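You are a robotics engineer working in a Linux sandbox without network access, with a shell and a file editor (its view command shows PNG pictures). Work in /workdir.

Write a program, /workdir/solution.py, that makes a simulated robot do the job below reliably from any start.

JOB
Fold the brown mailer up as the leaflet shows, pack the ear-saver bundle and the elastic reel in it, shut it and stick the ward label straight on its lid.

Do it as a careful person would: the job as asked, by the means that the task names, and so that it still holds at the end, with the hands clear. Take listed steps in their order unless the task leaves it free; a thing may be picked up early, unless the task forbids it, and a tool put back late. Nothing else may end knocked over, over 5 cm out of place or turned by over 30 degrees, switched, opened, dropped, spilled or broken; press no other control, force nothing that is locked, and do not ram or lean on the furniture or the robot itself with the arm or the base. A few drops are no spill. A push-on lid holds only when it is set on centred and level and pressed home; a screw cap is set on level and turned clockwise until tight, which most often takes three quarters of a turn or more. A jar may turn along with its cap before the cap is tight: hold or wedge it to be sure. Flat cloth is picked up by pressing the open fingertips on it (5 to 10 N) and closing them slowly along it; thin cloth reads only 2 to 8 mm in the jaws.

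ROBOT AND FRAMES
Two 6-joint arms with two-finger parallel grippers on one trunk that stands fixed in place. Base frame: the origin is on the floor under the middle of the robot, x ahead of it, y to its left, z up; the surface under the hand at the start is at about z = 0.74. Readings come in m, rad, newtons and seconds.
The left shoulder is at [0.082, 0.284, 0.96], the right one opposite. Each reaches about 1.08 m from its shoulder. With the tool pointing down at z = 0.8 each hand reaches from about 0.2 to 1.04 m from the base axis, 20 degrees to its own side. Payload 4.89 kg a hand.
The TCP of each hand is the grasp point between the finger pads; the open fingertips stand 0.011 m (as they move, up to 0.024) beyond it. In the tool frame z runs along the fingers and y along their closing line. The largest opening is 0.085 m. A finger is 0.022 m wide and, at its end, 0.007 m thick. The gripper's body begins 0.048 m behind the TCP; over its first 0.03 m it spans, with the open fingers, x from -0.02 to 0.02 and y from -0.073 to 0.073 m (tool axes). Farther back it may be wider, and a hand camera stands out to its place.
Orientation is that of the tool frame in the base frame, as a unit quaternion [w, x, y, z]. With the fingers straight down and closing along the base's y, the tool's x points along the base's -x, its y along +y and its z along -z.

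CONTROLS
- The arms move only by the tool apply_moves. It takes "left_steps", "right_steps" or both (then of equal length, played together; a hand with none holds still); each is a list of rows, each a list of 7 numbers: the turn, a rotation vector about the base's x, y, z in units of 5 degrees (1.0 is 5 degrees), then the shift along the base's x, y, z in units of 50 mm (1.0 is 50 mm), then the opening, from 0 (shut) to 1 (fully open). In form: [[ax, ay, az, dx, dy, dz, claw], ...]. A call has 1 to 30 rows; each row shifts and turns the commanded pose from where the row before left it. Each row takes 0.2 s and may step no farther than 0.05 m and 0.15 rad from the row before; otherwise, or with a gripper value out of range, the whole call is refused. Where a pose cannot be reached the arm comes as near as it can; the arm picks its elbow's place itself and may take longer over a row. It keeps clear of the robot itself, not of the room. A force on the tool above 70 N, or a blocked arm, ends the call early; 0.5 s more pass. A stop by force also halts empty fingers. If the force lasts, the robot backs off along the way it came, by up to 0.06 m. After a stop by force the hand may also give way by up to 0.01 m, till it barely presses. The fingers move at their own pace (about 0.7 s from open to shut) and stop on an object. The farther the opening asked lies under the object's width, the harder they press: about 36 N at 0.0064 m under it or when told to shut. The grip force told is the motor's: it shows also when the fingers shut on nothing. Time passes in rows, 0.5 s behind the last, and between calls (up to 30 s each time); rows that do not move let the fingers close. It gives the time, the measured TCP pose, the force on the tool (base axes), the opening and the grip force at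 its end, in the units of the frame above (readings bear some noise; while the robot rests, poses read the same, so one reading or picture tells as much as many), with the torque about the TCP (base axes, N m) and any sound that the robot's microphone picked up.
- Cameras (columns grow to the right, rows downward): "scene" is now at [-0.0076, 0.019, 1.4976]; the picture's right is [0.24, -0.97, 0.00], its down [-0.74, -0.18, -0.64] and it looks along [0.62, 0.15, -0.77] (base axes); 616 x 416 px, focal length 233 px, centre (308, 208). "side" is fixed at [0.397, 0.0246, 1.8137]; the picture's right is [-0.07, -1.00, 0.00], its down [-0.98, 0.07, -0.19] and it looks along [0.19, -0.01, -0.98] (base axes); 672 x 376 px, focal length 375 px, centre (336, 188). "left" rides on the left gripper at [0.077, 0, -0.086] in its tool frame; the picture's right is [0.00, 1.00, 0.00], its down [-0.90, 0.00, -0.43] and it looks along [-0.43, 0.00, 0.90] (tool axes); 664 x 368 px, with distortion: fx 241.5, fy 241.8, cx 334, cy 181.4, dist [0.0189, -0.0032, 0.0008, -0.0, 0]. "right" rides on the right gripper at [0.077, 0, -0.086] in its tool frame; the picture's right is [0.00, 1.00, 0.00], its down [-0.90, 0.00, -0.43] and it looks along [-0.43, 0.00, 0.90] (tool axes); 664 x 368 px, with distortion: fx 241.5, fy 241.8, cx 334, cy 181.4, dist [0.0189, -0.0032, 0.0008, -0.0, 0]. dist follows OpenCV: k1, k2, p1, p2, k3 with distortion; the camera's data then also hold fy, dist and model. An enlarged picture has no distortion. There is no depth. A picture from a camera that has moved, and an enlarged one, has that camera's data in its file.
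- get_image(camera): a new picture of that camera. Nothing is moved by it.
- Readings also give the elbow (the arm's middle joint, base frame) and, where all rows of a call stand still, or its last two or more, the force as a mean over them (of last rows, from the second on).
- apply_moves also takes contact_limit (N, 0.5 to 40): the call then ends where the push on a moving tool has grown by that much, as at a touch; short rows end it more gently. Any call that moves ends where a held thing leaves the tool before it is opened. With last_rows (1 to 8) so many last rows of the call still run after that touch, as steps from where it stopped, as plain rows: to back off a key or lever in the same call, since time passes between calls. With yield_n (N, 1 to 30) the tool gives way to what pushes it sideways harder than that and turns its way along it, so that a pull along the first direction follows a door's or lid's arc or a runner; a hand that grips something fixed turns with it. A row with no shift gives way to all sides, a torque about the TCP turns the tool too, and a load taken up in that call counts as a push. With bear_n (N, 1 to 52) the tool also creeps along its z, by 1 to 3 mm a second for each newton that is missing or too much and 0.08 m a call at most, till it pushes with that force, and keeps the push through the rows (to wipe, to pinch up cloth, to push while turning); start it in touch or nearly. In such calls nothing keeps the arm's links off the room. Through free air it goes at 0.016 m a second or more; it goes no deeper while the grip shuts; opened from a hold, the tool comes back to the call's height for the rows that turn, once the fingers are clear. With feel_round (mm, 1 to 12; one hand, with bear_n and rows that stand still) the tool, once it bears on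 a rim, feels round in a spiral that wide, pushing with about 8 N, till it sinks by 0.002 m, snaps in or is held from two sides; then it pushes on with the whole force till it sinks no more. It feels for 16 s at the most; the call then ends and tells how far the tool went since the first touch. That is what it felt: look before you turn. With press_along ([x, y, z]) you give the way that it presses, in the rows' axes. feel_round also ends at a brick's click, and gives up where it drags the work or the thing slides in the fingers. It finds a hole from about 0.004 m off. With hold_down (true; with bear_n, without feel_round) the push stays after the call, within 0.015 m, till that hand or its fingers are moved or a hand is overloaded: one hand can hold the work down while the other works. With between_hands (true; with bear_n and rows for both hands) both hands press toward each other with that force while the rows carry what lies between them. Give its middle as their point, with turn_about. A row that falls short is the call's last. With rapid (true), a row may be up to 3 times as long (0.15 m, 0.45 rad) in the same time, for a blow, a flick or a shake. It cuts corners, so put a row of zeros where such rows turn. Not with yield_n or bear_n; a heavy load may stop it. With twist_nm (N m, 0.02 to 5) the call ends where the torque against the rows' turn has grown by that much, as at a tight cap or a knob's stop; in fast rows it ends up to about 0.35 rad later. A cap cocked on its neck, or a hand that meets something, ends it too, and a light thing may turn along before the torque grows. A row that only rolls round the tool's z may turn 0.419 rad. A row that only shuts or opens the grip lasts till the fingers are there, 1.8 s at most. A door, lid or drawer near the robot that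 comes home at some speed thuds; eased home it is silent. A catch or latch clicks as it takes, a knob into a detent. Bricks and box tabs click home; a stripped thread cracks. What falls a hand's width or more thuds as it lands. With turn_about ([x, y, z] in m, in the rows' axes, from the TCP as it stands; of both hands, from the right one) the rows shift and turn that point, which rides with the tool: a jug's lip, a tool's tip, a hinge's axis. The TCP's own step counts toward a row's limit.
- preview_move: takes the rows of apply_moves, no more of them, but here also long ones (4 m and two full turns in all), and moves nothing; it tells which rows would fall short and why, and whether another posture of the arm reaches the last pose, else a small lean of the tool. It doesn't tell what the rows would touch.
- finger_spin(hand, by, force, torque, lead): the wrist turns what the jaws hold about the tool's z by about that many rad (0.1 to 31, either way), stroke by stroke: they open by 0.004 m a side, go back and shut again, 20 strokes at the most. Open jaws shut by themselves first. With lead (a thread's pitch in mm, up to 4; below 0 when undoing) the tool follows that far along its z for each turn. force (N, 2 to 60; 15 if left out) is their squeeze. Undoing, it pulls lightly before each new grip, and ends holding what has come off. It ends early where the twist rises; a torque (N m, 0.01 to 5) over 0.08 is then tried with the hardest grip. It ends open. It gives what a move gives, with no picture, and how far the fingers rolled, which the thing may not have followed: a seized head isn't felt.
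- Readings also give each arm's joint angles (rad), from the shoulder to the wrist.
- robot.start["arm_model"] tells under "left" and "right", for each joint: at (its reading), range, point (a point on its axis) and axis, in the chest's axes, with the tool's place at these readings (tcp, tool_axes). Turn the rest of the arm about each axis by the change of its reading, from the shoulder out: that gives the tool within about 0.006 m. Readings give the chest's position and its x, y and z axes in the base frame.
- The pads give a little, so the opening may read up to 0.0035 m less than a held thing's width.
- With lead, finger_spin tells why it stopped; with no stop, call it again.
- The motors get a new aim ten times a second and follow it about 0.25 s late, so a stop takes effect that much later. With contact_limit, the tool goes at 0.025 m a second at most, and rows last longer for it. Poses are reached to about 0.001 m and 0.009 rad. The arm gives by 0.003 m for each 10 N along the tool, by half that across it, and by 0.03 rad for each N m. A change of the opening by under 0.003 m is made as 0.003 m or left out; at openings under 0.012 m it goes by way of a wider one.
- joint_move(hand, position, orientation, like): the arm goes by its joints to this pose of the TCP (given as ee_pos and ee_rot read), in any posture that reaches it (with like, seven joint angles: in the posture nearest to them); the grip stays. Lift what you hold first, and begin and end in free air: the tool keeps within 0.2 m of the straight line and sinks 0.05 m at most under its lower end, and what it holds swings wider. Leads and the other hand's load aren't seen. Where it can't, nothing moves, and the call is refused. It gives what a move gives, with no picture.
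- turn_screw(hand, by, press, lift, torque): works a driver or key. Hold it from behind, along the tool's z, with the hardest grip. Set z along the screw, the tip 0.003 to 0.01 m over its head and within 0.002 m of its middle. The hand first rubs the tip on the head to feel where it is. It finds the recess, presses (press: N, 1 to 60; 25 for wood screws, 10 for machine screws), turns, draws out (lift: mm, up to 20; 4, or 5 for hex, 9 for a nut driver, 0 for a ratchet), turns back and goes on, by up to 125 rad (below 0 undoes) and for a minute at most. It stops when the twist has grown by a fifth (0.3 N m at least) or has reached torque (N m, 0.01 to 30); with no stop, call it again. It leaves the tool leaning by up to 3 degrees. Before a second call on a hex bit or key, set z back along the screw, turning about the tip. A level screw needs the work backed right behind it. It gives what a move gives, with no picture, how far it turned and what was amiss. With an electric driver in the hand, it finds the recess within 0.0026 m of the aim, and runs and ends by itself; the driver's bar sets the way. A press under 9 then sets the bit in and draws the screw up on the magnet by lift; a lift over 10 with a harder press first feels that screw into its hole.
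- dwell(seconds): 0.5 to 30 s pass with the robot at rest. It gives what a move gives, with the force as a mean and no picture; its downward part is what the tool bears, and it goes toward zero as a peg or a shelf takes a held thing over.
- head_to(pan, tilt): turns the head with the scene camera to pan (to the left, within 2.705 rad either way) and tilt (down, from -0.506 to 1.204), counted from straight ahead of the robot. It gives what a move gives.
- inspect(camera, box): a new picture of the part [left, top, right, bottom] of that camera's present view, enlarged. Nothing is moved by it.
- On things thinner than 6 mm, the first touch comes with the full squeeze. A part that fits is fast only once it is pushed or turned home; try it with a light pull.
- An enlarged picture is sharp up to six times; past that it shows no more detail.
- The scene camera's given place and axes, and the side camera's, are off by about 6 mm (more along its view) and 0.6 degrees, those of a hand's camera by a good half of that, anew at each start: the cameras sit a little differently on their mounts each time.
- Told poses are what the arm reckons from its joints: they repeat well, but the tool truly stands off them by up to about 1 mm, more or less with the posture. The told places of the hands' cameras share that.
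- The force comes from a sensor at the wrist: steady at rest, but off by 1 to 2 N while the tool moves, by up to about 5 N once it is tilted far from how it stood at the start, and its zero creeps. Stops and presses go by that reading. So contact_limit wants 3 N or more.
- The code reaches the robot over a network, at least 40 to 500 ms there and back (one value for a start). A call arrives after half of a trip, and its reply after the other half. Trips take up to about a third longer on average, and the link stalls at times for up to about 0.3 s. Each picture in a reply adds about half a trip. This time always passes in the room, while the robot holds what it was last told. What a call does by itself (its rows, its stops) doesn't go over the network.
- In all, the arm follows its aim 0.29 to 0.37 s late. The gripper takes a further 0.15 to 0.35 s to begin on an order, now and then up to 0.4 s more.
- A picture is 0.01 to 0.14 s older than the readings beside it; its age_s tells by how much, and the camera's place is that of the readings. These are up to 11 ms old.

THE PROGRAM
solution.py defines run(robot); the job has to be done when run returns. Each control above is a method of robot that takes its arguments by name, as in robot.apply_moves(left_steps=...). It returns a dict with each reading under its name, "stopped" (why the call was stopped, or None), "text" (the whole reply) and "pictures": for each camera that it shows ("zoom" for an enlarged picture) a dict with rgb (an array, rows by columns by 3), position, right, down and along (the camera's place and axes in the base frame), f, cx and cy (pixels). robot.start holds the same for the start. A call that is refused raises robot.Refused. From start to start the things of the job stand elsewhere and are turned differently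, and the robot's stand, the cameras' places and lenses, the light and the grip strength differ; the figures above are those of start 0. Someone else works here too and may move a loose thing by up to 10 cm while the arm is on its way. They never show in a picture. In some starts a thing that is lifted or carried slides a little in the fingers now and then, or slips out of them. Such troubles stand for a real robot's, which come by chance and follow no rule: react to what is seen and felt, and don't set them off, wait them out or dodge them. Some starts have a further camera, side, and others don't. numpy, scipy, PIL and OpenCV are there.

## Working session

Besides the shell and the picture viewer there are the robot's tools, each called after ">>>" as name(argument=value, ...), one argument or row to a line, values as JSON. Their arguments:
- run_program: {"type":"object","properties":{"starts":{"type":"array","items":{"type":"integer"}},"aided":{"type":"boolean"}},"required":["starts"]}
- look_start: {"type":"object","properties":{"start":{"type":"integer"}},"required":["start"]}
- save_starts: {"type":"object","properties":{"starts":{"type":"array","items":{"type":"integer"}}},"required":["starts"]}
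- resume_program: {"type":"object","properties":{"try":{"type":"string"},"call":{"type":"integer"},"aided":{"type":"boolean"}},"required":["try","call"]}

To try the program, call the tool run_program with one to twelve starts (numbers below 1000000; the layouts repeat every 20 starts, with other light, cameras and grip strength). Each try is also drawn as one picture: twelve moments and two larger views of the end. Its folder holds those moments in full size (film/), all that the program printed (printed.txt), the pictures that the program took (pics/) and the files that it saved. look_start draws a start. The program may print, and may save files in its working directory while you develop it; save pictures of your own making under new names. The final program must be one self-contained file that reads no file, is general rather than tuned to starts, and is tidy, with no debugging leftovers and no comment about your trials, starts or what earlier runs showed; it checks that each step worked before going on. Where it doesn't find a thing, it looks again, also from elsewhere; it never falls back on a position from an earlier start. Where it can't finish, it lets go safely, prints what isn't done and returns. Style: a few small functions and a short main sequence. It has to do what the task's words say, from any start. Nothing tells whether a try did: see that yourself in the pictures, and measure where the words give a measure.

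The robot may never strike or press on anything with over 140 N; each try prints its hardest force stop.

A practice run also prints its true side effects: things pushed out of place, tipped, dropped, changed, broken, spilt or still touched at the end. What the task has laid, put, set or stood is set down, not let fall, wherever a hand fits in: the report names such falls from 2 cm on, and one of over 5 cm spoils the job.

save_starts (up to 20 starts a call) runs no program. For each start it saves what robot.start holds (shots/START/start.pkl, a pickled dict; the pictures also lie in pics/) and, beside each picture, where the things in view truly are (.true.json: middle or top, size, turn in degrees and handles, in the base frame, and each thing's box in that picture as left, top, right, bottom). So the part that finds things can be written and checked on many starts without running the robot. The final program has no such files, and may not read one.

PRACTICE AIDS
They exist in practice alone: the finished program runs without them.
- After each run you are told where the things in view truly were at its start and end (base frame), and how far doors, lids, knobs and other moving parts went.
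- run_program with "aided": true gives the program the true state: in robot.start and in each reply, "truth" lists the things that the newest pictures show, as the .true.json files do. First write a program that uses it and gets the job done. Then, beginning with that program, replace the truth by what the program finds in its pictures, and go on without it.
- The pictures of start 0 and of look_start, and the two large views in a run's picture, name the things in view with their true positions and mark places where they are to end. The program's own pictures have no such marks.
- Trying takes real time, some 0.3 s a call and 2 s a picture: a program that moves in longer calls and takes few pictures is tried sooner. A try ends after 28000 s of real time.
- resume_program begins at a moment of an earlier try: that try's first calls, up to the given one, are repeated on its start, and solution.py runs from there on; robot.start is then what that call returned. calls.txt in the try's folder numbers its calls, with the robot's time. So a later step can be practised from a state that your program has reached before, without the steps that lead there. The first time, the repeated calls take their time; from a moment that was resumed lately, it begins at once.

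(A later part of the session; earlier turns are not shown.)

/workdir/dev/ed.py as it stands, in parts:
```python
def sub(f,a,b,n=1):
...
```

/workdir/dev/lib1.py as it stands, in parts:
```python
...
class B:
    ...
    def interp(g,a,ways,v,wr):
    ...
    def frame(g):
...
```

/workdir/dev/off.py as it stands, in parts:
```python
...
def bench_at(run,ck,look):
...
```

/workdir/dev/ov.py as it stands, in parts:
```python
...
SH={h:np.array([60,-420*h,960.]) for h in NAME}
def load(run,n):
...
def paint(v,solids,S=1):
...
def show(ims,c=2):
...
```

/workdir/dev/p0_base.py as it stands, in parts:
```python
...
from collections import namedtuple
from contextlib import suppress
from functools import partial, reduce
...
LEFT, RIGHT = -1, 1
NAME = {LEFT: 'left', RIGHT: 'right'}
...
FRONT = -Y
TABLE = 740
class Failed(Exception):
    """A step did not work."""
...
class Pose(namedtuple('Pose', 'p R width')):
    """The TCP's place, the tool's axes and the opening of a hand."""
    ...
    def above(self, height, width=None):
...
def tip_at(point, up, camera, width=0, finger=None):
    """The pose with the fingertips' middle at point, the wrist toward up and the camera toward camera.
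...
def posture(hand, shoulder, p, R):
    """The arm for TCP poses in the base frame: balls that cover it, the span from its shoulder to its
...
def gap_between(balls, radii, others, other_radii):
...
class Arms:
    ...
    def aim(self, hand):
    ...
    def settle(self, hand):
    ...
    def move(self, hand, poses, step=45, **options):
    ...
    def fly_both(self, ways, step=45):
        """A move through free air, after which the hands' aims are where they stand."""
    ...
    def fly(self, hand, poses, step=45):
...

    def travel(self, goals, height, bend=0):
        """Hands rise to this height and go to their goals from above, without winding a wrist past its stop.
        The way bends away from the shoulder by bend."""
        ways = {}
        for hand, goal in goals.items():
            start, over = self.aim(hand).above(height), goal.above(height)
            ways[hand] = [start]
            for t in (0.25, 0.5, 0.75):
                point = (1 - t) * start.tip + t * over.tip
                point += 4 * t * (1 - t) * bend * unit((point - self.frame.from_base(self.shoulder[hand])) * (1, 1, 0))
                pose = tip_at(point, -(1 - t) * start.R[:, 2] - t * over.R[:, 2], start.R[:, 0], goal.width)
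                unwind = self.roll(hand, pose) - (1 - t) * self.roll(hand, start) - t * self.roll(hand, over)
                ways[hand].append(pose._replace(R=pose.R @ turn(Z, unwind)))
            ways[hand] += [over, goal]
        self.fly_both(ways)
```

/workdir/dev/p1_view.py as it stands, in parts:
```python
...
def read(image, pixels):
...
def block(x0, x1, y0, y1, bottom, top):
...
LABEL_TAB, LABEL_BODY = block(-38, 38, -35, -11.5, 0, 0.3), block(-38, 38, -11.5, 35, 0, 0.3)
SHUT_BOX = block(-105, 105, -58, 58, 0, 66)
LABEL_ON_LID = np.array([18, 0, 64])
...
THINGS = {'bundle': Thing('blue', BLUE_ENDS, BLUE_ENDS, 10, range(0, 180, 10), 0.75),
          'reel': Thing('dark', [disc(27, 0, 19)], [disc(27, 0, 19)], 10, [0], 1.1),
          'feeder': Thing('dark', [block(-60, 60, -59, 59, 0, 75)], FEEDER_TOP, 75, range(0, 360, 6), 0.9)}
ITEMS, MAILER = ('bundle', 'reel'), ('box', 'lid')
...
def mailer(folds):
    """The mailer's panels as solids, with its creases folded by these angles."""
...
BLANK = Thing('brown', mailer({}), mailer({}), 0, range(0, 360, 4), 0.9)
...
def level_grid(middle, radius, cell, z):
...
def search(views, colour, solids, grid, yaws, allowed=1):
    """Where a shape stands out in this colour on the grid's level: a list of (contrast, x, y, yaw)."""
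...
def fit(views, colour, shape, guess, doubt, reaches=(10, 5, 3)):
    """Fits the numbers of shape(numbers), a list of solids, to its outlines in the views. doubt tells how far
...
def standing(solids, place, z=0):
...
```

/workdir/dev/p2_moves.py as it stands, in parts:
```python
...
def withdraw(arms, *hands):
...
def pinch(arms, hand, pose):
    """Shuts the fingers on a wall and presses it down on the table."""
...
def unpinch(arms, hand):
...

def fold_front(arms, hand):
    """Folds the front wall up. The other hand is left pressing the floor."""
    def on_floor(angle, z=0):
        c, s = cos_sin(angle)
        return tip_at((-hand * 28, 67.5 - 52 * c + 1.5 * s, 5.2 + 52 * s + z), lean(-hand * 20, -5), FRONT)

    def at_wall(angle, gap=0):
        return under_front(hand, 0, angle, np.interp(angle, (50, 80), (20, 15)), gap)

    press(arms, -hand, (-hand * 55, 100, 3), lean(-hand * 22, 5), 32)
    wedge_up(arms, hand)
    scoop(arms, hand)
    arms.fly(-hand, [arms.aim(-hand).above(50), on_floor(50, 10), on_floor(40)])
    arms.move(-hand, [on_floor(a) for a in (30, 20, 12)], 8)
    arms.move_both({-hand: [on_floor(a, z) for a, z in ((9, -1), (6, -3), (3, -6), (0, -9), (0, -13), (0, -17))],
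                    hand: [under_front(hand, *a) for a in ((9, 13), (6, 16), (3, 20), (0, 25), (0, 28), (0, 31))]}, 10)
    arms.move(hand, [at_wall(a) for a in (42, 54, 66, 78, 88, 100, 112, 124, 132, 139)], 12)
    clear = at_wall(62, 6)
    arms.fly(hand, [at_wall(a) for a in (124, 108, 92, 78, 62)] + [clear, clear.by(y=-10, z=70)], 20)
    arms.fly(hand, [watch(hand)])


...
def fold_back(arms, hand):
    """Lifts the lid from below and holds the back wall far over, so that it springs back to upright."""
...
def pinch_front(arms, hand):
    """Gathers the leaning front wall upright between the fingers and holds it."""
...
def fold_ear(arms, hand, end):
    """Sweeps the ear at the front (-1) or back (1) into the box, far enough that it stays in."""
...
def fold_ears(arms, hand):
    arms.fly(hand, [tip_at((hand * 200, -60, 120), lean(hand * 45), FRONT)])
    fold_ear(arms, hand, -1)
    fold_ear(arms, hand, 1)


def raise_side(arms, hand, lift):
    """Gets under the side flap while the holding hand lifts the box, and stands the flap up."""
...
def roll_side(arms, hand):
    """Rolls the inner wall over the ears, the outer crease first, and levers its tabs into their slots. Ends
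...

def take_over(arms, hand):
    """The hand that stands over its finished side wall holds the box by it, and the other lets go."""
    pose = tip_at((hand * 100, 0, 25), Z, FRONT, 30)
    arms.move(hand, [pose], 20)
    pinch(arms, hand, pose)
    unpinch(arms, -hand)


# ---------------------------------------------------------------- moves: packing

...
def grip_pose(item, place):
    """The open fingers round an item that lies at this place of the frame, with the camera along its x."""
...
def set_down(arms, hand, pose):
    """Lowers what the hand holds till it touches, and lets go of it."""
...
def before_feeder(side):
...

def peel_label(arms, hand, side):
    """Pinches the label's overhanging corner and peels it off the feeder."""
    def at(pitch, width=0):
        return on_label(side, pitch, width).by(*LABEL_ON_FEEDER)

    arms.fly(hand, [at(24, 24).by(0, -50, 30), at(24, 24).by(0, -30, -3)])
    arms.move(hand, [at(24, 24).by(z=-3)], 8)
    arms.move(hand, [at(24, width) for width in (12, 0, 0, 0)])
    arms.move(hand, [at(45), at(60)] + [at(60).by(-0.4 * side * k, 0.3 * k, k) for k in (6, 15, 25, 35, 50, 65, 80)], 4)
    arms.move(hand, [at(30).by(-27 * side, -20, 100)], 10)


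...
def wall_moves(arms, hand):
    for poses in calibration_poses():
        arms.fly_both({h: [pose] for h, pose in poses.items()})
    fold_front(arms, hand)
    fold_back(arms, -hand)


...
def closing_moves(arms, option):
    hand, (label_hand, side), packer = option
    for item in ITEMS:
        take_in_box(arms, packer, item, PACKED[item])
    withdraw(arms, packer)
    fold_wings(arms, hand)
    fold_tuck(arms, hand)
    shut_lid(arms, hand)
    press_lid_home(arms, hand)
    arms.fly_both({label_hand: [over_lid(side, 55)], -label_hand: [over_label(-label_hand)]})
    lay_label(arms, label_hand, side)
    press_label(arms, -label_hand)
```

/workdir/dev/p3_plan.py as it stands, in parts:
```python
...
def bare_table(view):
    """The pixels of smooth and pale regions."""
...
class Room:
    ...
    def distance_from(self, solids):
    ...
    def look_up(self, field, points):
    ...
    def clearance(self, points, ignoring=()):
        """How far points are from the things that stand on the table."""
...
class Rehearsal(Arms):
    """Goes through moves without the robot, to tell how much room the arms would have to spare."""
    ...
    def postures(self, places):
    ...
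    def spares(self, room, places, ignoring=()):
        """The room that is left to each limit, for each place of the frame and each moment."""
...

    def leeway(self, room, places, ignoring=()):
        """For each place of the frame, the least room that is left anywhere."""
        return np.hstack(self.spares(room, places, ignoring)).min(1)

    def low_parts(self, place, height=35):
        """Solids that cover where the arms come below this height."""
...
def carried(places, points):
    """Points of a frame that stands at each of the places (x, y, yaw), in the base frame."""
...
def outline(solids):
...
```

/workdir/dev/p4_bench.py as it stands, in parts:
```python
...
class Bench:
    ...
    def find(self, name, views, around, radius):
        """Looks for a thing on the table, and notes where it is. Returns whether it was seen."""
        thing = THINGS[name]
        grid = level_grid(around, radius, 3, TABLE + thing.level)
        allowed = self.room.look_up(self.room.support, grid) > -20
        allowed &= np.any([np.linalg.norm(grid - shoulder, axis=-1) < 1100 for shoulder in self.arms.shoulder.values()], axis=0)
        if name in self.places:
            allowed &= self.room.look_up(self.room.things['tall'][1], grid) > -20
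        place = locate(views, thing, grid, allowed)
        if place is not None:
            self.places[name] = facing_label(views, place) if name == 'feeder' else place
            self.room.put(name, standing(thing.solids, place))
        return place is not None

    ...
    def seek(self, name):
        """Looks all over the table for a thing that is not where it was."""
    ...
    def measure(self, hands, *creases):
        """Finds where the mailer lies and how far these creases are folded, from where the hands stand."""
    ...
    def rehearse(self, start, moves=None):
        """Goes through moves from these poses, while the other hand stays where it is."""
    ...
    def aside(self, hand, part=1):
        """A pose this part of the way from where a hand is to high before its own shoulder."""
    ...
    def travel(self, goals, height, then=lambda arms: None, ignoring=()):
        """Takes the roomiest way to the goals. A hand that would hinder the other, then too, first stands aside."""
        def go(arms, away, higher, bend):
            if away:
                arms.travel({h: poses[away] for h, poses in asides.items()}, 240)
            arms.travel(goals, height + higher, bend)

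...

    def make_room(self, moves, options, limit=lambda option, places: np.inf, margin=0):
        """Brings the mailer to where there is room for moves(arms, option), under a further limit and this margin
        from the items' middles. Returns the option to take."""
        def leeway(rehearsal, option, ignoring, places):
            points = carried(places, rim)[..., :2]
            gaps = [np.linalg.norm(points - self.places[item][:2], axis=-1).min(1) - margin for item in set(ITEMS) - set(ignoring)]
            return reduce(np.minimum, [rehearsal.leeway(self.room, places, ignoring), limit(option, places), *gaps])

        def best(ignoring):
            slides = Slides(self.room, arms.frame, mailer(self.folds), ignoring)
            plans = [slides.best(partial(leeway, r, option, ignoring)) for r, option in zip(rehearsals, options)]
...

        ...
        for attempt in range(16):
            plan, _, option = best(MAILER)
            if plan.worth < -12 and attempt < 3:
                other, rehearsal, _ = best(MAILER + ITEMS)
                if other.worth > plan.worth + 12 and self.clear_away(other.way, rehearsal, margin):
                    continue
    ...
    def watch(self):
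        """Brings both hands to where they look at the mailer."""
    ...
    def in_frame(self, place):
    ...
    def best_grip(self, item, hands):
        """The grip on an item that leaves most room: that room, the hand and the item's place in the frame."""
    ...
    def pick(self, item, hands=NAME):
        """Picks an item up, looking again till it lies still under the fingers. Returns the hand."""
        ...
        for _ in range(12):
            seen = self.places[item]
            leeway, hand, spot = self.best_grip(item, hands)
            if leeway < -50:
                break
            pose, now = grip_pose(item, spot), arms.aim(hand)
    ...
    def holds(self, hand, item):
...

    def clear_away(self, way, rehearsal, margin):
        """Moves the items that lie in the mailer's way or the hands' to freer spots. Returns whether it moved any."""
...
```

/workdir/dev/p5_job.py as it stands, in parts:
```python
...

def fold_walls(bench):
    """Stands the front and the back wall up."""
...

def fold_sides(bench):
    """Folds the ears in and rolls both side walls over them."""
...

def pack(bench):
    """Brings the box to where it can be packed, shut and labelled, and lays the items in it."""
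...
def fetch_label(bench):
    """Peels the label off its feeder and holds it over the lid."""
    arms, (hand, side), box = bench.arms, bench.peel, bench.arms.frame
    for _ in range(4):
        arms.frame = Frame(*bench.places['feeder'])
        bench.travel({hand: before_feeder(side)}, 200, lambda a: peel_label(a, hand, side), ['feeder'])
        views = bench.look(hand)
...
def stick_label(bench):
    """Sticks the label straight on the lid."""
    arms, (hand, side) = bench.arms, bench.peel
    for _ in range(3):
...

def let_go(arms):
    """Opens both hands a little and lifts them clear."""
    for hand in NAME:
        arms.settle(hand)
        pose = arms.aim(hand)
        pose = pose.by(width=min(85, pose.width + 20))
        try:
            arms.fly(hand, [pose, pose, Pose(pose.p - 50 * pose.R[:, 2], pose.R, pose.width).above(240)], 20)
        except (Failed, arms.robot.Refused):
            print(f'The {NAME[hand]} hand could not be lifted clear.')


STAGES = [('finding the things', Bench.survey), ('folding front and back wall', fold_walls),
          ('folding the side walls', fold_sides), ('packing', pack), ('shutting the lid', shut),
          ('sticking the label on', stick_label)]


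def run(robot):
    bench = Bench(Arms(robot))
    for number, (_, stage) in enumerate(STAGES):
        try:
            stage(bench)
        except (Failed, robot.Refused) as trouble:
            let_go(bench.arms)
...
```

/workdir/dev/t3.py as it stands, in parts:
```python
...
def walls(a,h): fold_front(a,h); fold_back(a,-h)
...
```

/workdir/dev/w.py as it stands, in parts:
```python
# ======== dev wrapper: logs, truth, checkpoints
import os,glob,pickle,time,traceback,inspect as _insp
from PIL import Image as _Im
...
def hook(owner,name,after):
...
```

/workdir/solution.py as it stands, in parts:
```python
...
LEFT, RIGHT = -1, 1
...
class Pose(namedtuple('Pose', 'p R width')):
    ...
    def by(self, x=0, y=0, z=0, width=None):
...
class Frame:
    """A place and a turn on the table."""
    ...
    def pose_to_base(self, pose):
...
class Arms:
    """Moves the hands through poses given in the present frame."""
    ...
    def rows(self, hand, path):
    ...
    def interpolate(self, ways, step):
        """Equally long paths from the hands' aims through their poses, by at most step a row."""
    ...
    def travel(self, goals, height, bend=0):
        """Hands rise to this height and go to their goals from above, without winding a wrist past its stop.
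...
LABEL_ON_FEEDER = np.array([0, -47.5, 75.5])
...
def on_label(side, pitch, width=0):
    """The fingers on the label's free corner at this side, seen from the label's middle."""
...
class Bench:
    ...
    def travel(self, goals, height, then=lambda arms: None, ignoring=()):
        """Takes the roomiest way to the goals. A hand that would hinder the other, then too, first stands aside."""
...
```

View /tmp/a.png

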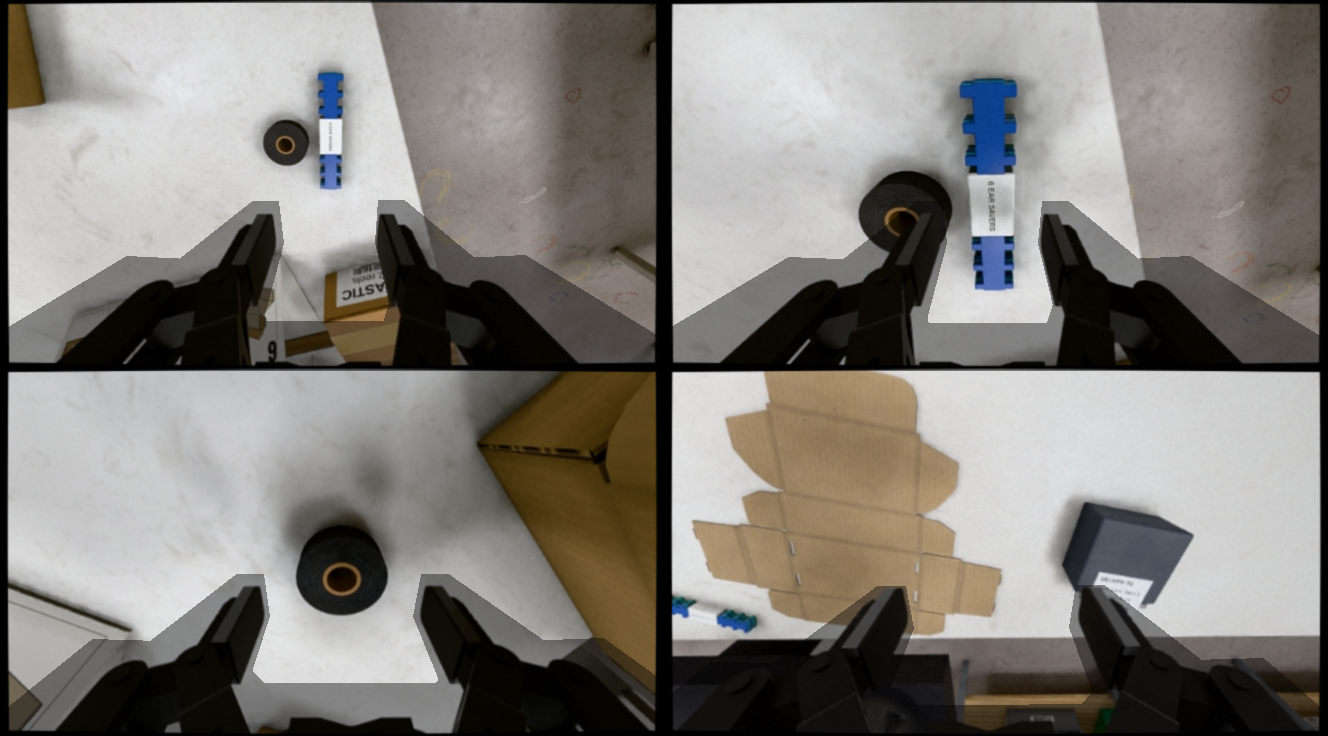

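```bash
cd /workdir/dev; cat > t13.py <<'E'
exec(open('off.py').read())
b=bench_at('064_start226',4,251)
print(b.peel,b.places['feeder'], b.arms.frame.place)
for hand in (1,):
  for side in NAME:
    r=Rehearsal(SH,{hand:before_feeder(side)},lambda a:peel_label(a,hand,side))
    sp=r.spares(b.room,b.places['feeder'],['feeder',*ITEMS,*MAILER])
    print(hand,side,[ '%.0f'%s.min() for s in sp if s.size])
    P=r.postures(b.places['feeder'][None])[hand]; print(P.span,P.roll)
for r,n in (('064_start232',215),('064_start232',217),('064_start232',221),('064_start72',213)):
    D,V=load(r,n); c=np.array(D['truth']['elastic reel']['centre'])*1e3; t=THINGS['reel']; g=level_grid(c,170,3,TABLE+10)
    for cc,*guess in search(V,t.colour,t.marks,g,t.yaws):
        pl,ag=fit(V,t.colour,lambda n:standing(t.solids,n),guess,(12,12,25),(10,8,6,4,3)); print(n,'%.2f %.2f'%(cc,ag),(pl[:2]-c[:2]).round(1).tolist())
ims=[]
for n in (99,104):
    D,V=load('064_start64',n); ims.append(paint(V[0],standing(mailer(D['folds']),D['frame']))); print([Pose(*p).width for p in D['poses'].values()])
show(ims)
E
python t13.py; tail -4 ../runs/064_start226/calls.txt
```

```text
(1, 1) [ 602. -675.  248.] [ 602. -675.  248.]
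1 -1 ['175', '427', '-20', '372', '3', '-14']
[[363. 275. 200. 165. 213. 234. 235. 257. 294. 316. 285. 233.]] [[-67. -66. -67. -70. -75. -75. -73. -72. -72. -70. -68. -69.]]
1 1 ['175', '427', '-19', '202', '14', '-12']
[[363. 277. 202. 166. 214. 236. 238. 261. 298. 318. 284. 233.]] [[113. 116. 117. 117. 112. 111. 114. 115. 115. 112. 111. 111.]]
215 0.83 0.76 [-2.1, -0.6]
217 0.62 0.46 [-0.8, -0.4]
221 0.62 0.42 [-0.5, -0.1]
213 0.62 0.43 [0.4, 1.2]
[85.0, 85.0]
[85.0, 5.2]
252 589.6 s apply_moves
253 589.8 s get_image
254 591.7 s apply_moves
255 593.9 s apply_moves
```

View /tmp/a.png

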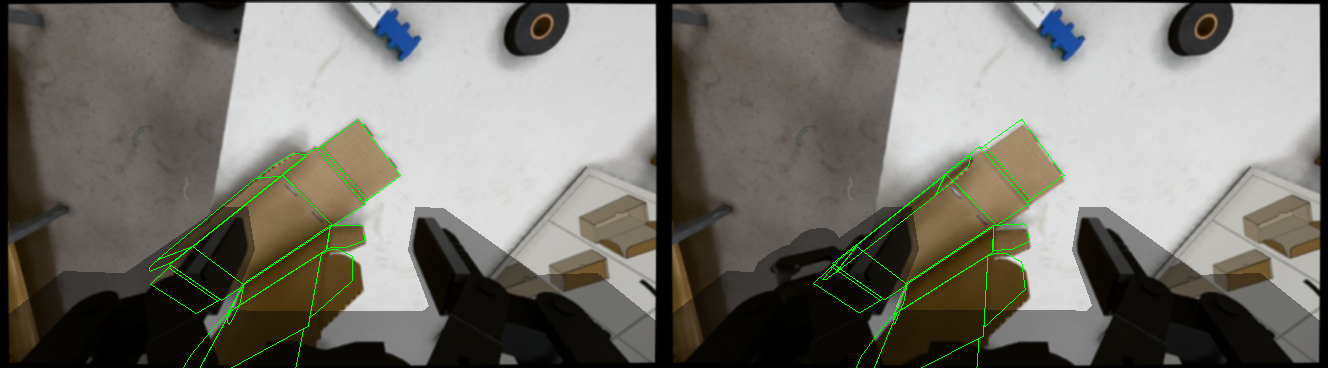

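```bash
cd /workdir/dev; cat > x10.py <<'E'

def run(robot):
    arms=Arms(robot); arms.frame=Frame(602,-675,248); hand=RIGHT
    for side in (1,-1):
        arms.travel({hand:before_feeder(side)},200)
        P('joints',np.degrees(arms.reply['right_joint angles']).round())
        for name,ps in (('old',[(24,0,-50,30),(24,0,-30,-3)]),('p24',[(24,0,-25,30),(24,0,-25,-3),(24,0,0,-3)]),('p35',[(35,0,-25,30),(35,0,-25,-3),(35,0,0,-3)])):
            path=arms.interpolate({hand:[arms.frame.pose_to_base(on_label(side,p,24).by(*LABEL_ON_FEEDER).by(*o)) for p,*o in ps]},45)[hand]
            r=robot.preview_move(right_steps=arms.rows(hand,path)); P(side,name,len(path),r['text'][:420])
E
./mkd; cat x10.py >> ../solution.py
```

```text
(no output)
```

>>> run_program(
  starts=[226],
  aided=true,
)

```text
start 226: the program ran to its end; ended at 11 s after 8 calls; force stops 0; side effects: none; picture: runs/065_start226/film.png
truly, at the start (base frame, m): brown mailer middle [0.487, -0.344, 0.741], turned -83.0 degrees; ear-saver bundle middle [0.702, -0.015, 0.749], turned -1.0 degrees; brown mailer inside top [0.491, -0.343, 0.743], turned -83.0 degrees; elastic reel middle [0.577, -0.093, 0.749], turned 73.0 degrees; ward label middle [0.564, -0.657, 0.815], turned -111.0 degrees; brown mailer right front ear middle [0.416, -0.478, 0.741], turned to -0.0 degrees (shut 90.0, open 0.0); brown mailer right outer wall middle [0.503, -0.478, 0.741], turned to -0.0 degrees (shut 90.0, open 0.0); brown mailer right wall top middle [0.508, -0.512, 0.741], turned to 0.0 degrees (shut 90.0, open 0.0); brown mailer left inner wall middle [0.463, -0.141, 0.741], turned to 0.0 degrees (shut 90.0, open 0.0); brown mailer right inner wall middle [0.512, -0.546, 0.741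], turned to 0.0 degrees (shut 90.0, open 0.0); brown mailer front wall middle [0.4, -0.354, 0.741], turned to 0.0 degrees (shut 90.0, open 0.0); brown mailer left wall top middle [0.467, -0.175, 0.741], turned to 0.0 degrees (shut 90.0, open 0.0); brown mailer right back ear middle [0.588, -0.457, 0.741], turned to 0.0 degrees (shut 90.0, open 0.0); brown mailer left outer wall middle [0.471, -0.21, 0.741], turned to -0.0 degrees (shut 90.0, open 0.0); brown mailer left back ear middle [0.558, -0.209, 0.741], turned to 0.0 degrees (shut 90.0, open 0.0); brown mailer back wall middle [0.575, -0.333, 0.741], turned to -0.0 degrees (shut 90.0, open 0.0)
truly, at the end (base frame, m): brown mailer middle [0.487, -0.344, 0.741], turned -83.0 degrees; ear-saver bundle middle [0.702, -0.015, 0.749], turned -1.0 degrees; brown mailer inside top [0.491, -0.343, 0.743], turned -83.0 degrees; elastic reel middle [0.577, -0.093, 0.749], turned 73.0 degrees; ward label middle [0.564, -0.657, 0.815], turned -111.0 degrees; label feeder middle [0.609, -0.674, 0.777], turned -111.0 degrees; brown mailer right inner wall middle [0.512, -0.546, 0.741], turned to 0.0 degrees (shut 90.0, open 0.0); brown mailer right wall top middle [0.508, -0.512, 0.741], turned to 0.0 degrees (shut 90.0, open 0.0); brown mailer right outer wall middle [0.503, -0.478, 0.741], turned to -0.0 degrees (shut 90.0, open 0.0); brown mailer right front ear middle [0.416, -0.478, 0.741], turned to -0.0 degrees (shut 90.0, open 0.0); brown mailer left inner wall middle [0.463, -0.141, 0.741], turned to 0.0 degrees (shut 90.0, open 0.0); brown mailer right back ear middle [0.588, -0.457, 0.741], turned to 0.0 degrees (shut 90.0, open 0.0); brown mailer left wall top middle [0.467, -0.175, 0.741], turned to 0.0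 degrees (shut 90.0, open 0.0); brown mailer left outer wall middle [0.471, -0.21, 0.741], turned to -0.0 degrees (shut 90.0, open 0.0); brown mailer left back ear middle [0.558, -0.209, 0.741], turned to 0.0 degrees (shut 90.0, open 0.0); brown mailer left front ear middle [0.386, -0.23, 0.741], turned to -0.0 degrees (shut 90.0, open 0.0)
truly, parts that move: brown mailer right front ear turns from 90 (shut) to 0 (open) degrees: -0 at the start, -0 to -0 on the way, -0 at the end; brown mailer right outer wall turns from 90 (shut) to 0 (open) degrees: -0 at the start, -0 to -0 on the way, -0 at the end; brown mailer right wall top turns from 90 (shut) to 0 (open) degrees: 0 at the start, 0 to 0 on the way, 0 at the end; brown mailer left inner wall turns from 90 (shut) to 0 (open) degrees: 0 at the start, 0 to 0 on the way, 0 at the end; brown mailer right inner wall turns from 90 (shut) to 0 (open) degrees: 0 at the start, 0 to 0 on the way, 0 at the end; brown mailer front wall turns from 90 (shut) to 0 (open) degrees: 0 at the start, 0 to 0 on the way, 0 at the end; brown mailer left wall top turns from 90 (shut) to 0 (open) degrees: 0 at the start, 0 to 0 on the way, 0 at the end; brown mailer right back ear turns from 90 (shut) to 0 (open) degrees: 0 at the start, 0 to 0 on the way, 0 at the end
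```

```bash
cd /workdir/runs; cut -c1-450 $(ls -d 0* | tail -1)/log.txt | head -24
```

```text
joints [ -45.   -2.    0.  127.  140.   84. -112.]
1 old 8 right hand would fall short: row 7, 8 (row 7: the arm would meet the robot's body; short by 0.007 m and 0.07 rad; no clear posture reaches the last pose from here; it does with the tool turned by [-0.105, -0.244, 0.0] rad about the base axes)
1 p24 9 right hand would fall short: row 8 (row 8: the arm would meet the robot's body; short by 0.025 m and 0.0 rad; no clear posture reaches the last pose from here; it does with the tool turned by [-0.105, -0.244, 0.0] rad about the base axes)
1 p35 7 every row is in reach
joints [-45.  -2.   0. 127. 140.  84.  68.]
-1 old 8 right hand would fall short: row 7, 8 (row 7: the arm would meet the robot's body; short by 0.008 m and 0.07 rad; no clear posture reaches the last pose from here; it does with the tool turned by [0.105, 0.244, 0.0] rad about the base axes)
-1 p24 9 right hand would fall short: row 8 (row 8: the arm would meet the robot's body; short by 0.032 m and 0.0 rad; no clear posture reaches the last pose from here; it does with the tool turned by [0.105, 0.244, 0.0] rad about the base axes)
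-1 p35 7 every row is in reach
```

```bash
cd /workdir/dev
grep -o "STOP.*" ../runs/064_start233/log.txt | tail -1; grep FAIL ../runs/064_start233/log.txt | cut -c150-; tail -9 ../runs/064_start233/calls.txt | tr '\n' ';'; ls ../runs/064_start233/film | tr '\n' ' '; python - <<'E'
exec(open('off.py').read())
D,V=load('064_start233',118); im=paint(V[0],standing(BLANK.solids,D['frame']))
import glob
f=sorted(glob.glob('/workdir/runs/064_start233/film/*'))
a=np.array(Image.open(f[-1]).convert('RGB').resize((664,368)))
show([im,a])
E
```

```text
STOP in row 8 (right hand): the force on the tool passed its limit at 70
r the stop); the comm @ fold_walls fold_front wedge_up move move_both play 
118 286.5 s get_image;119 290.5 s apply_moves;120 292.1 s apply_moves;121 293.4 s apply_moves;122 296.1 s apply_moves;123 298.3 s apply_moves;124 298.5 s get_image;125 302.8 s apply_moves;126 307.0 s apply_moves;00_0s.png 01_13s.png 02_59s.png 03_76s.png 04_89s.png 05_116s.png 06_149s.png 07_176s.png 08_200s.png 09_222s.png 10_277s.png 11_307s.png 
```

View /tmp/a.png

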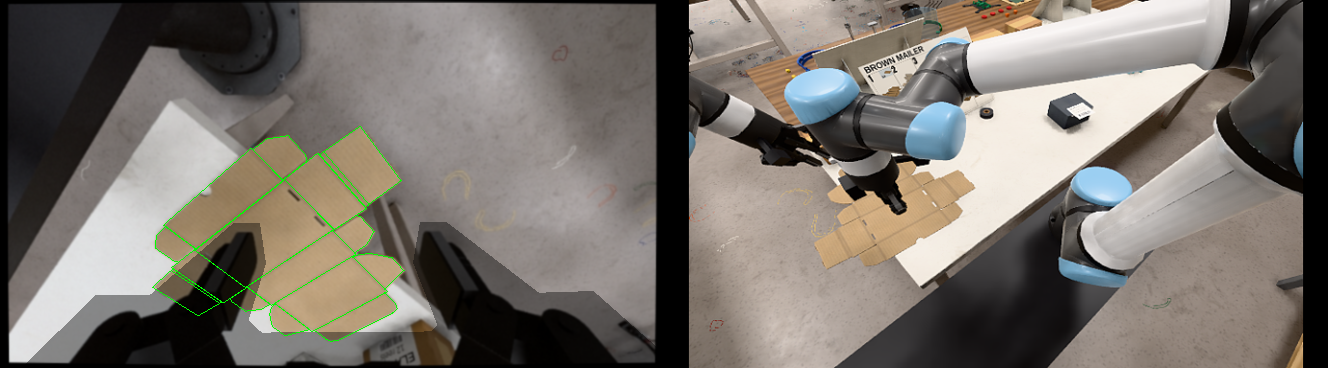

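```bash
cd /workdir/dev; cat > t17.py <<'E'
exec(open('off.py').read())
run=sys.argv[1]; V=load(run,3)[1]+load(run,6)[1]; ims=[]
for v in V:
    im=(np.clip(v.rgb*(0.6+0.4*v.clear[...,None]),0,1.15)*220).astype('u1'); m=bare_table(v)>0; im[m]=im[m]*(0.6,1,0.6); ims.append(cv2.resize(im,None,fx=0.75,fy=0.75,interpolation=cv2.INTER_AREA))
show(ims)
E
python t17.py 064_start233; cat t12.py | cut -c1-250
```

```text
exec(open('/workdir/dev/off.py').read())
import os
ims=[]
for d in sys.argv[1:]:
    run=os.path.basename(d)
    D,V=load(run,3); D2,V2=load(run,6); V+=V2; T={**D['truth'],**D2['truth']}; m=T['brown mailer']; place=np.array([m['centre'][0]*1e3,m['centre'][1]*1e3,m['yaw']])
    b=Bench.__new__(Bench); p=b.fit_mounts(V,place); known=standing(BLANK.solids,p)
    for n,tn in (('bundle','ear-saver bundle'),('reel','elastic reel'),('feeder','label feeder')):
        if tn in T: known+=standing(THINGS[n].solids,[T[tn]['centre'][0]*1e3,T[tn]['centre'][1]*1e3,T[tn]['yaw']])
    room=Room(V,known)
    G=room.GRID; im=sum(np.dstack([v.sample(v.rgb[...,k]*v.clear,G) for k in range(3)]) for v in V)/(sum(v.sample(v.clear,G) for v in V)[...,None]+1e-3)
    im=(im.clip(0,1.1)*220).astype('u1'); im[(room.support>0)&(room.support<=8)]=(0,255,0); f=room.things['tall'][1]; im[(f>0)&(f<=8)]=(255,0,0)
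    im=im[30:230,70:220].copy(); cv2.putText(im,run[9:],(2,12),0,.45,(255,255,0)); ims.append(im)
show(ims,8)
```

View /tmp/a.png

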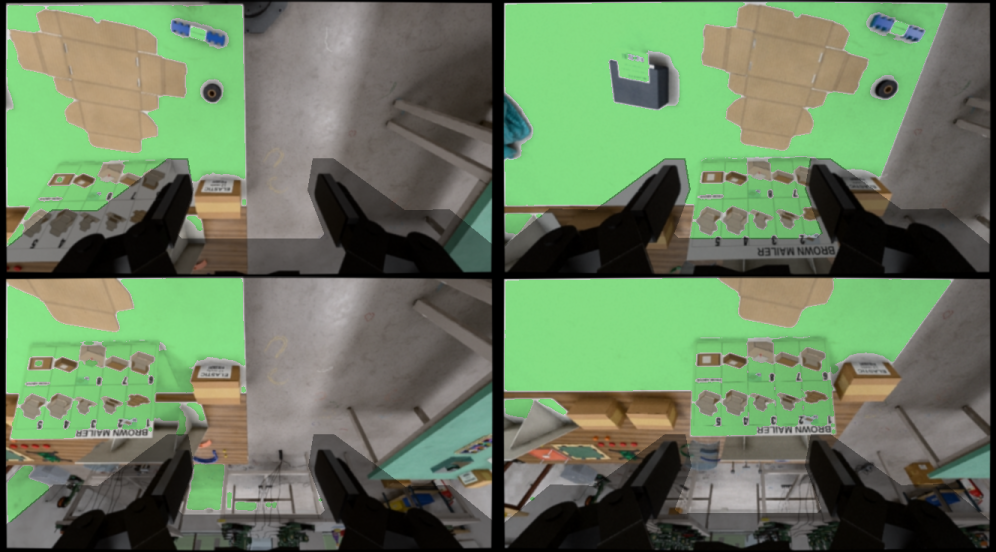

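```bash
cd /workdir/dev; python - <<'E'
from ed import *
f='p0_base.py'
sub(f,"from contextlib import suppress","from contextlib import contextmanager, suppress")
sub(f,"def travel(self, goals, height, bend=0):","def travel(self, goals, height, bend=0, step=45):")
sub(f,"""            ways[hand] += [over, goal]
        self.fly_both(ways)""","""            ways[hand] += [over, goal]
        self.fly_both(ways, step)""")
f='p1_view.py'
sub(f,"SHUT_BOX = block(-105, 105, -58, 58, 0, 66)","FLOOR, SHUT_BOX = block(-100, 100, -45, 56, 0, 0), block(-105, 105, -58, 58, 0, 66)")
f='p2_moves.py'
sub(f,"""    fold_ear(arms, hand, 1)
""","""    fold_ear(arms, hand, 1)
    withdraw(arms, hand)
""")
between(f,"def take_over(","# ---------------------------------------------------------------- moves: packing",'''def pinch_side(arms, hand):
    """Holds the box by a finished side wall."""
    pose = tip_at((hand * 100, 0, 25), Z, FRONT, 30)
    arms.move(hand, [pose.above(76), pose], 20)
    pinch(arms, hand, pose)


''')
sub(f,"""            take_over(arms, hand)
""","""            pinch_side(arms, hand)
            unpinch(arms, -hand)
""")
between(f,"def peel_label(","    arms.move(hand, [at(30).by(-27",'''def peel_label(arms, hand, side, pitch):
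    """Pinches the label's overhanging corner, with the fingers at this pitch, and peels it off the feeder."""
    def at(angle, width=0):
        return on_label(side, angle, width).by(*LABEL_ON_FEEDER)

    astride = at(pitch, 24).by(z=2.3 - 0.22 * pitch)
    arms.fly(hand, [astride.by(0, -35, 35), astride.by(y=-28)])
    arms.move(hand, [astride], 8)
    arms.move(hand, [at(pitch, width) for width in (12, 0, 0, 0)])
    arms.move(hand, [at(45), at(60)] + [at(60).by(-0.4 * side * k, 0.3 * k, k) for k in (6, 15, 25, 35, 50, 65, 80)], 4)
''')
sub(f,"hand, (label_hand, side), packer = option","hand, (label_hand, side, _), packer = option")
f='p3_plan.py'
sub(f,"    def leeway(self, room, places, ignoring=()):",'''    def hands_apart(self):
        """The gap between the two hands at each moment."""
        left, right = (posture(h, self.shoulder[h], *self.poses[h][:2]) for h in NAME)
        return gap_between(left.balls[:, :10], left.radii[:10], right.balls[:, :10], right.radii[:10])

    def leeway(self, room, places, ignoring=()):''')
f='p4_bench.py'
sub(f,"""        thing = THINGS[name]
""","""        thing = THINGS[name]
        thing = thing._replace(least_score=thing.least_score * np.interp(radius, (170, 400), (0.8, 1)))
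""")
between(f,"        def go(arms, away","    def make_room(",'''        def go(arms, away, higher, bend, step=45):
            if away:
                arms.travel({h: poses[away] for h, poses in asides.items()}, 240, 0, step)
            arms.travel(goals, height + higher, bend, step)

        def cost(away, higher, bend):
            rehearsal = self.rehearse({}, lambda arms: (go(arms, away, higher, bend), then(arms)))
            spare = np.r_[np.hstack(rehearsal.spares(self.room, self.arms.frame.place, ignoring))[0], rehearsal.hands_apart() - 35]
            return (np.maximum(0, 15 - spare) ** 2).sum() / 15 + 8 * away + higher / 10 + abs(bend) / 20

        asides = {h: [self.aside(h, part) for part in np.linspace(0, 1, 4)] for h in NAME if -h in goals}
        ways = [(0, 0, 0)] if cost(0, 0, 0) < 5 else product(range(4), (0, 110), (0, 120, -120))
        least, way = min((cost(*way), way) for way in ways)
        go(self.arms, *way, 45 if least < 80 else 20)

''')
sub(f,"""            return reduce(np.minimum, [rehearsal.leeway(self.room, places, ignoring), limit(option, places), *gaps])""",
"""            support = self.room.look_up(self.room.support, carried(places, FLOOR)).min(1) + 5
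            return reduce(np.minimum, [rehearsal.leeway(self.room, places, ignoring), limit(option, places), support, *gaps])""")
sub(f,"attempt < 3:","attempt < 6:")
sub(f,"self.clear_away(other.way, rehearsal, margin):","self.clear_away(ITEMS, self.ground(other.way, rehearsal, margin)):")
sub(f,"""            seen = self.places[item]
""","""            seen = self.places[item]
            if item == 'bundle' and 'reel' in self.room.things:
                self.clear_away(['reel'], self.room.distance_from(standing([block(-15, 15, -38, 38, 0, 0)], seen)))
""")
between(f,"    def clear_away(",None,'''    def ground(self, way, rehearsal, margin):
        """The distances from the ground that the mailer needs on its way, and the hands at its end."""
        between = [place for a, b in zip(way, way[1:]) for place in np.linspace(a, b, 5)] + [way[-1]]
        needed = sum((standing(mailer(self.folds), place) for place in between), rehearsal.low_parts(way[-1]))
        beside = self.room.distance_from(standing(mailer(self.folds), way[-1]))
        return np.minimum(self.room.distance_from(needed), beside + 20 - margin)

    def clear_away(self, items, needed):
        """Moves those items that lie on needed ground to freer spots. Returns whether it moved any."""
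        arms, room, moved = self.arms, self.room, False
        for item in items:
            place, points = self.places[item], outline(THINGS[item].solids)
            now = room.look_up(needed, carried(place[None], points)).min()
            if now > 10:
                continue
            spots = np.mgrid[-600:601:20, -600:601:20, 0:360:30].reshape(3, -1).T + place * (1, 1, 0)
            lying = carried(spots, points)
            spare = np.min([room.clearance(lying, [item]), room.look_up(room.support, lying) - 8,
                            room.look_up(needed, lying)], axis=(0, 2))
            spots, spare = spots[spare > max(now + 20, 10)], spare[spare > max(now + 20, 10)]
            if not len(spots):
                continue
            reach = {h: Rehearsal(arms.shoulder, {h: grip_pose(item, (0, 0, 0))}).leeway(room, spots, [item]) for h in NAME}
            hands = [h for h in NAME if reach[h].max() > 10 and self.best_grip(item, [h])[0] > -15]
            if hands:
                hand = self.pick(item, hands)
                worth = np.minimum(np.minimum(spare, reach[hand]), 35) - np.linalg.norm((spots - place)[:, :2], axis=1) / 40
                self.carry(hand, item, spots[worth.argmax()])
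                moved = True
        return moved

    def carry(self, hand, item, spot):
        """Sets the item that a hand holds down at a spot of the table, and sees where it has come to lie."""
        arms = self.arms
        pose = grip_pose(item, self.in_frame(spot)).by(width=arms.aims[hand].width)
        self.travel({hand: pose.above(50)}, 200 if self.folds else 110)
        if self.holds(hand, item):
            set_down(arms, hand, pose)
        arms.fly(hand, [arms.aim(hand).above(240, 85)])
        if not self.find(item, self.look(hand), spot, 250):
            self.seek(item)


''')
f='p5_job.py'
sub(f,"def fold_walls(bench):",'''def let_go(arms):
    """Opens both hands a little and lifts them clear."""
    for hand in NAME:
        arms.settle(hand)
        pose = arms.aim(hand)
        pose = pose.by(width=min(85, pose.width + 20))
        try:
            arms.fly(hand, [pose, pose, pose.by(*-50 * pose.R[:, 2]).above(240)], 20)
        except (Failed, arms.robot.Refused):
            print(f'The {NAME[hand]} hand could not be lifted clear.')


@contextmanager
def recovering(bench):
    """If what is done in here fails, the hands let go and come back to look at the mailer."""
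    try:
        yield
    except Failed:
        let_go(bench.arms)
        bench.watch()


def fold_walls(bench):''')
s=open(f).read(); i=s.rindex("def let_go(arms):"); j=s.index("STAGES = "); open(f,'w').write(s[:i]+s[j:])
sub(f,"        fold_front(arms, hand)\n","        with recovering(bench):\n            fold_front(arms, hand)\n")
sub(f,"        fold_back(arms, -hand)\n","        with recovering(bench):\n            fold_back(arms, -hand)\n")
between(f,"def fold_sides(bench):","def pack(bench):",'''def fold_side(bench, hand, hold, lift):
    """Folds one side's ears in and rolls its wall over them, while the other hand holds the box."""
    arms, clicks = bench.arms, bench.arms.clicks
    for _ in range(3):
        with recovering(bench):
            bench.folds['front'] = 90
            bench.measure([hand], 'back')
            if bench.folds.get(('outer wall', hand), 0) < 25:
                fold_ears(arms, hand)
                bench.folds.update({('front ear', hand): 80, ('back ear', hand): 80})
                bench.measure([hand], 'back')
            raise_side(arms, hand, lift)
            roll_side(arms, hand)
            if arms.clicks == clicks:
                raise Failed('no click')
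            break
        bench.measure(NAME, 'front', ('outer wall', hand))
        hold(arms, -hand)
        if arms.clicks > clicks:
            break
    else:
        raise Failed(f'the {NAME[hand]} side wall did not click home')
    bench.folds.update({(panel, hand): 90 for panel in ('front ear', 'back ear', 'outer wall', 'wall top', 'inner wall')})


def fold_sides(bench):
    """Folds both side walls. The box is held by its front wall for the first, and by the first for the second."""
    arms = bench.arms
    first = bench.make_room(side_moves, (LEFT, RIGHT))
    bench.measure(NAME, 'front', 'back')
    pinch_front(arms, -first)
    fold_side(bench, first, pinch_front, 45)
    pinch_side(arms, first)
    unpinch(arms, -first)
    fold_side(bench, -first, pinch_side, 30)
    withdraw(arms, -first)
    unpinch(arms, first)
    bench.folds.update(front=90, back=90)
    bench.measure(NAME, 'lid', 'tuck')


def ways_to_peel(bench):
    """The hands, corners and pitches with which the label can best be peeled off, each with the distances
    from the ground that its arm then needs."""
    room, feeder = bench.room, bench.places['feeder']
    rehearsals = {way: Rehearsal(bench.arms.shoulder, {way[0]: before_feeder(way[1])}, lambda a: peel_label(a, *way))
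                  for way in product(NAME, (RIGHT, LEFT), (24, 35, 45))}
    worths = {way: min(10, rehearsal.leeway(room, feeder, ['feeder', *ITEMS, *MAILER])[0]) - way[2] / 3
              for way, rehearsal in rehearsals.items()}
    return {way: room.distance_from(rehearsals[way].low_parts(feeder, 70)) for way in worths
            if worths[way] >= max(worths.values())}


''')
sub(f,"arms, (hand, side), box = bench.arms, bench.peel, bench.arms.frame","arms, (hand, side, _), box = bench.arms, bench.peel, bench.arms.frame")
sub(f,"lambda a: peel_label(a, hand, side), ['feeder']","lambda a: peel_label(a, *bench.peel), ['feeder']")
sub(f,"    peel_label(arms, hand, side)\n","    peel_label(arms, *bench.peel)\n")
sub(f,"arms, (hand, side) = bench.arms, bench.peel","arms, (hand, side, _) = bench.arms, bench.peel")
sub('w.py',"PEEK=[","hook(None,'let_go',lambda r,a:P(f'#{NCALL[0]} NOTE let go:',sys.exc_info()[1]))\nPEEK=[")
sub('w.py',"import os,glob","import sys,os,glob")
E
cat > t13.py <<'E'
exec(open('off.py').read())
for run,look in (('064_start226',251),('064_start236',261+2),('064_start232',294),('064_start235',310),('064_start230',225)):
    look=max(int(f[-7:-4]) for f in glob.glob(f'../runs/{run}/look*') if int(f[-7:-4])<=look)
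    b=bench_at(run,4,look); print(run,b.peel,list(ways_to_peel(b)),[round(float(Rehearsal(SH,{w[0]:before_feeder(w[1])},lambda a:peel_label(a,*w)).leeway(b.room,b.places['feeder'],['feeder',*ITEMS,*MAILER])[0])) for w in product([1],(1,-1),(24,35,45))])
E
python t13.py; ./mkd; python -m pyflakes ../solution.py 2>/dev/null | head
```

```text
064_start226 (1, 1) [(1, 1, 45), (1, -1, 45)] [-13, 2, 7, -14, -1, 7]
064_start236 (1, -1) [(1, -1, 24)] [-48, -48, -48, -17, -17, -17]
064_start232 (1, -1) [(1, -1, 24)] [-46, -46, -46, 72, 79, 88]
064_start235 (1, 1) [(1, 1, 24), (1, -1, 24)] [119, 119, 119, 119, 119, 119]
064_start230 (1, -1) [(1, -1, 24)] [-1, 0, 4, 91, 91, 91]
```

```bash
cd /workdir
cp solution.py /tmp/sol_dev_066.py
```

```text
(no output)
```

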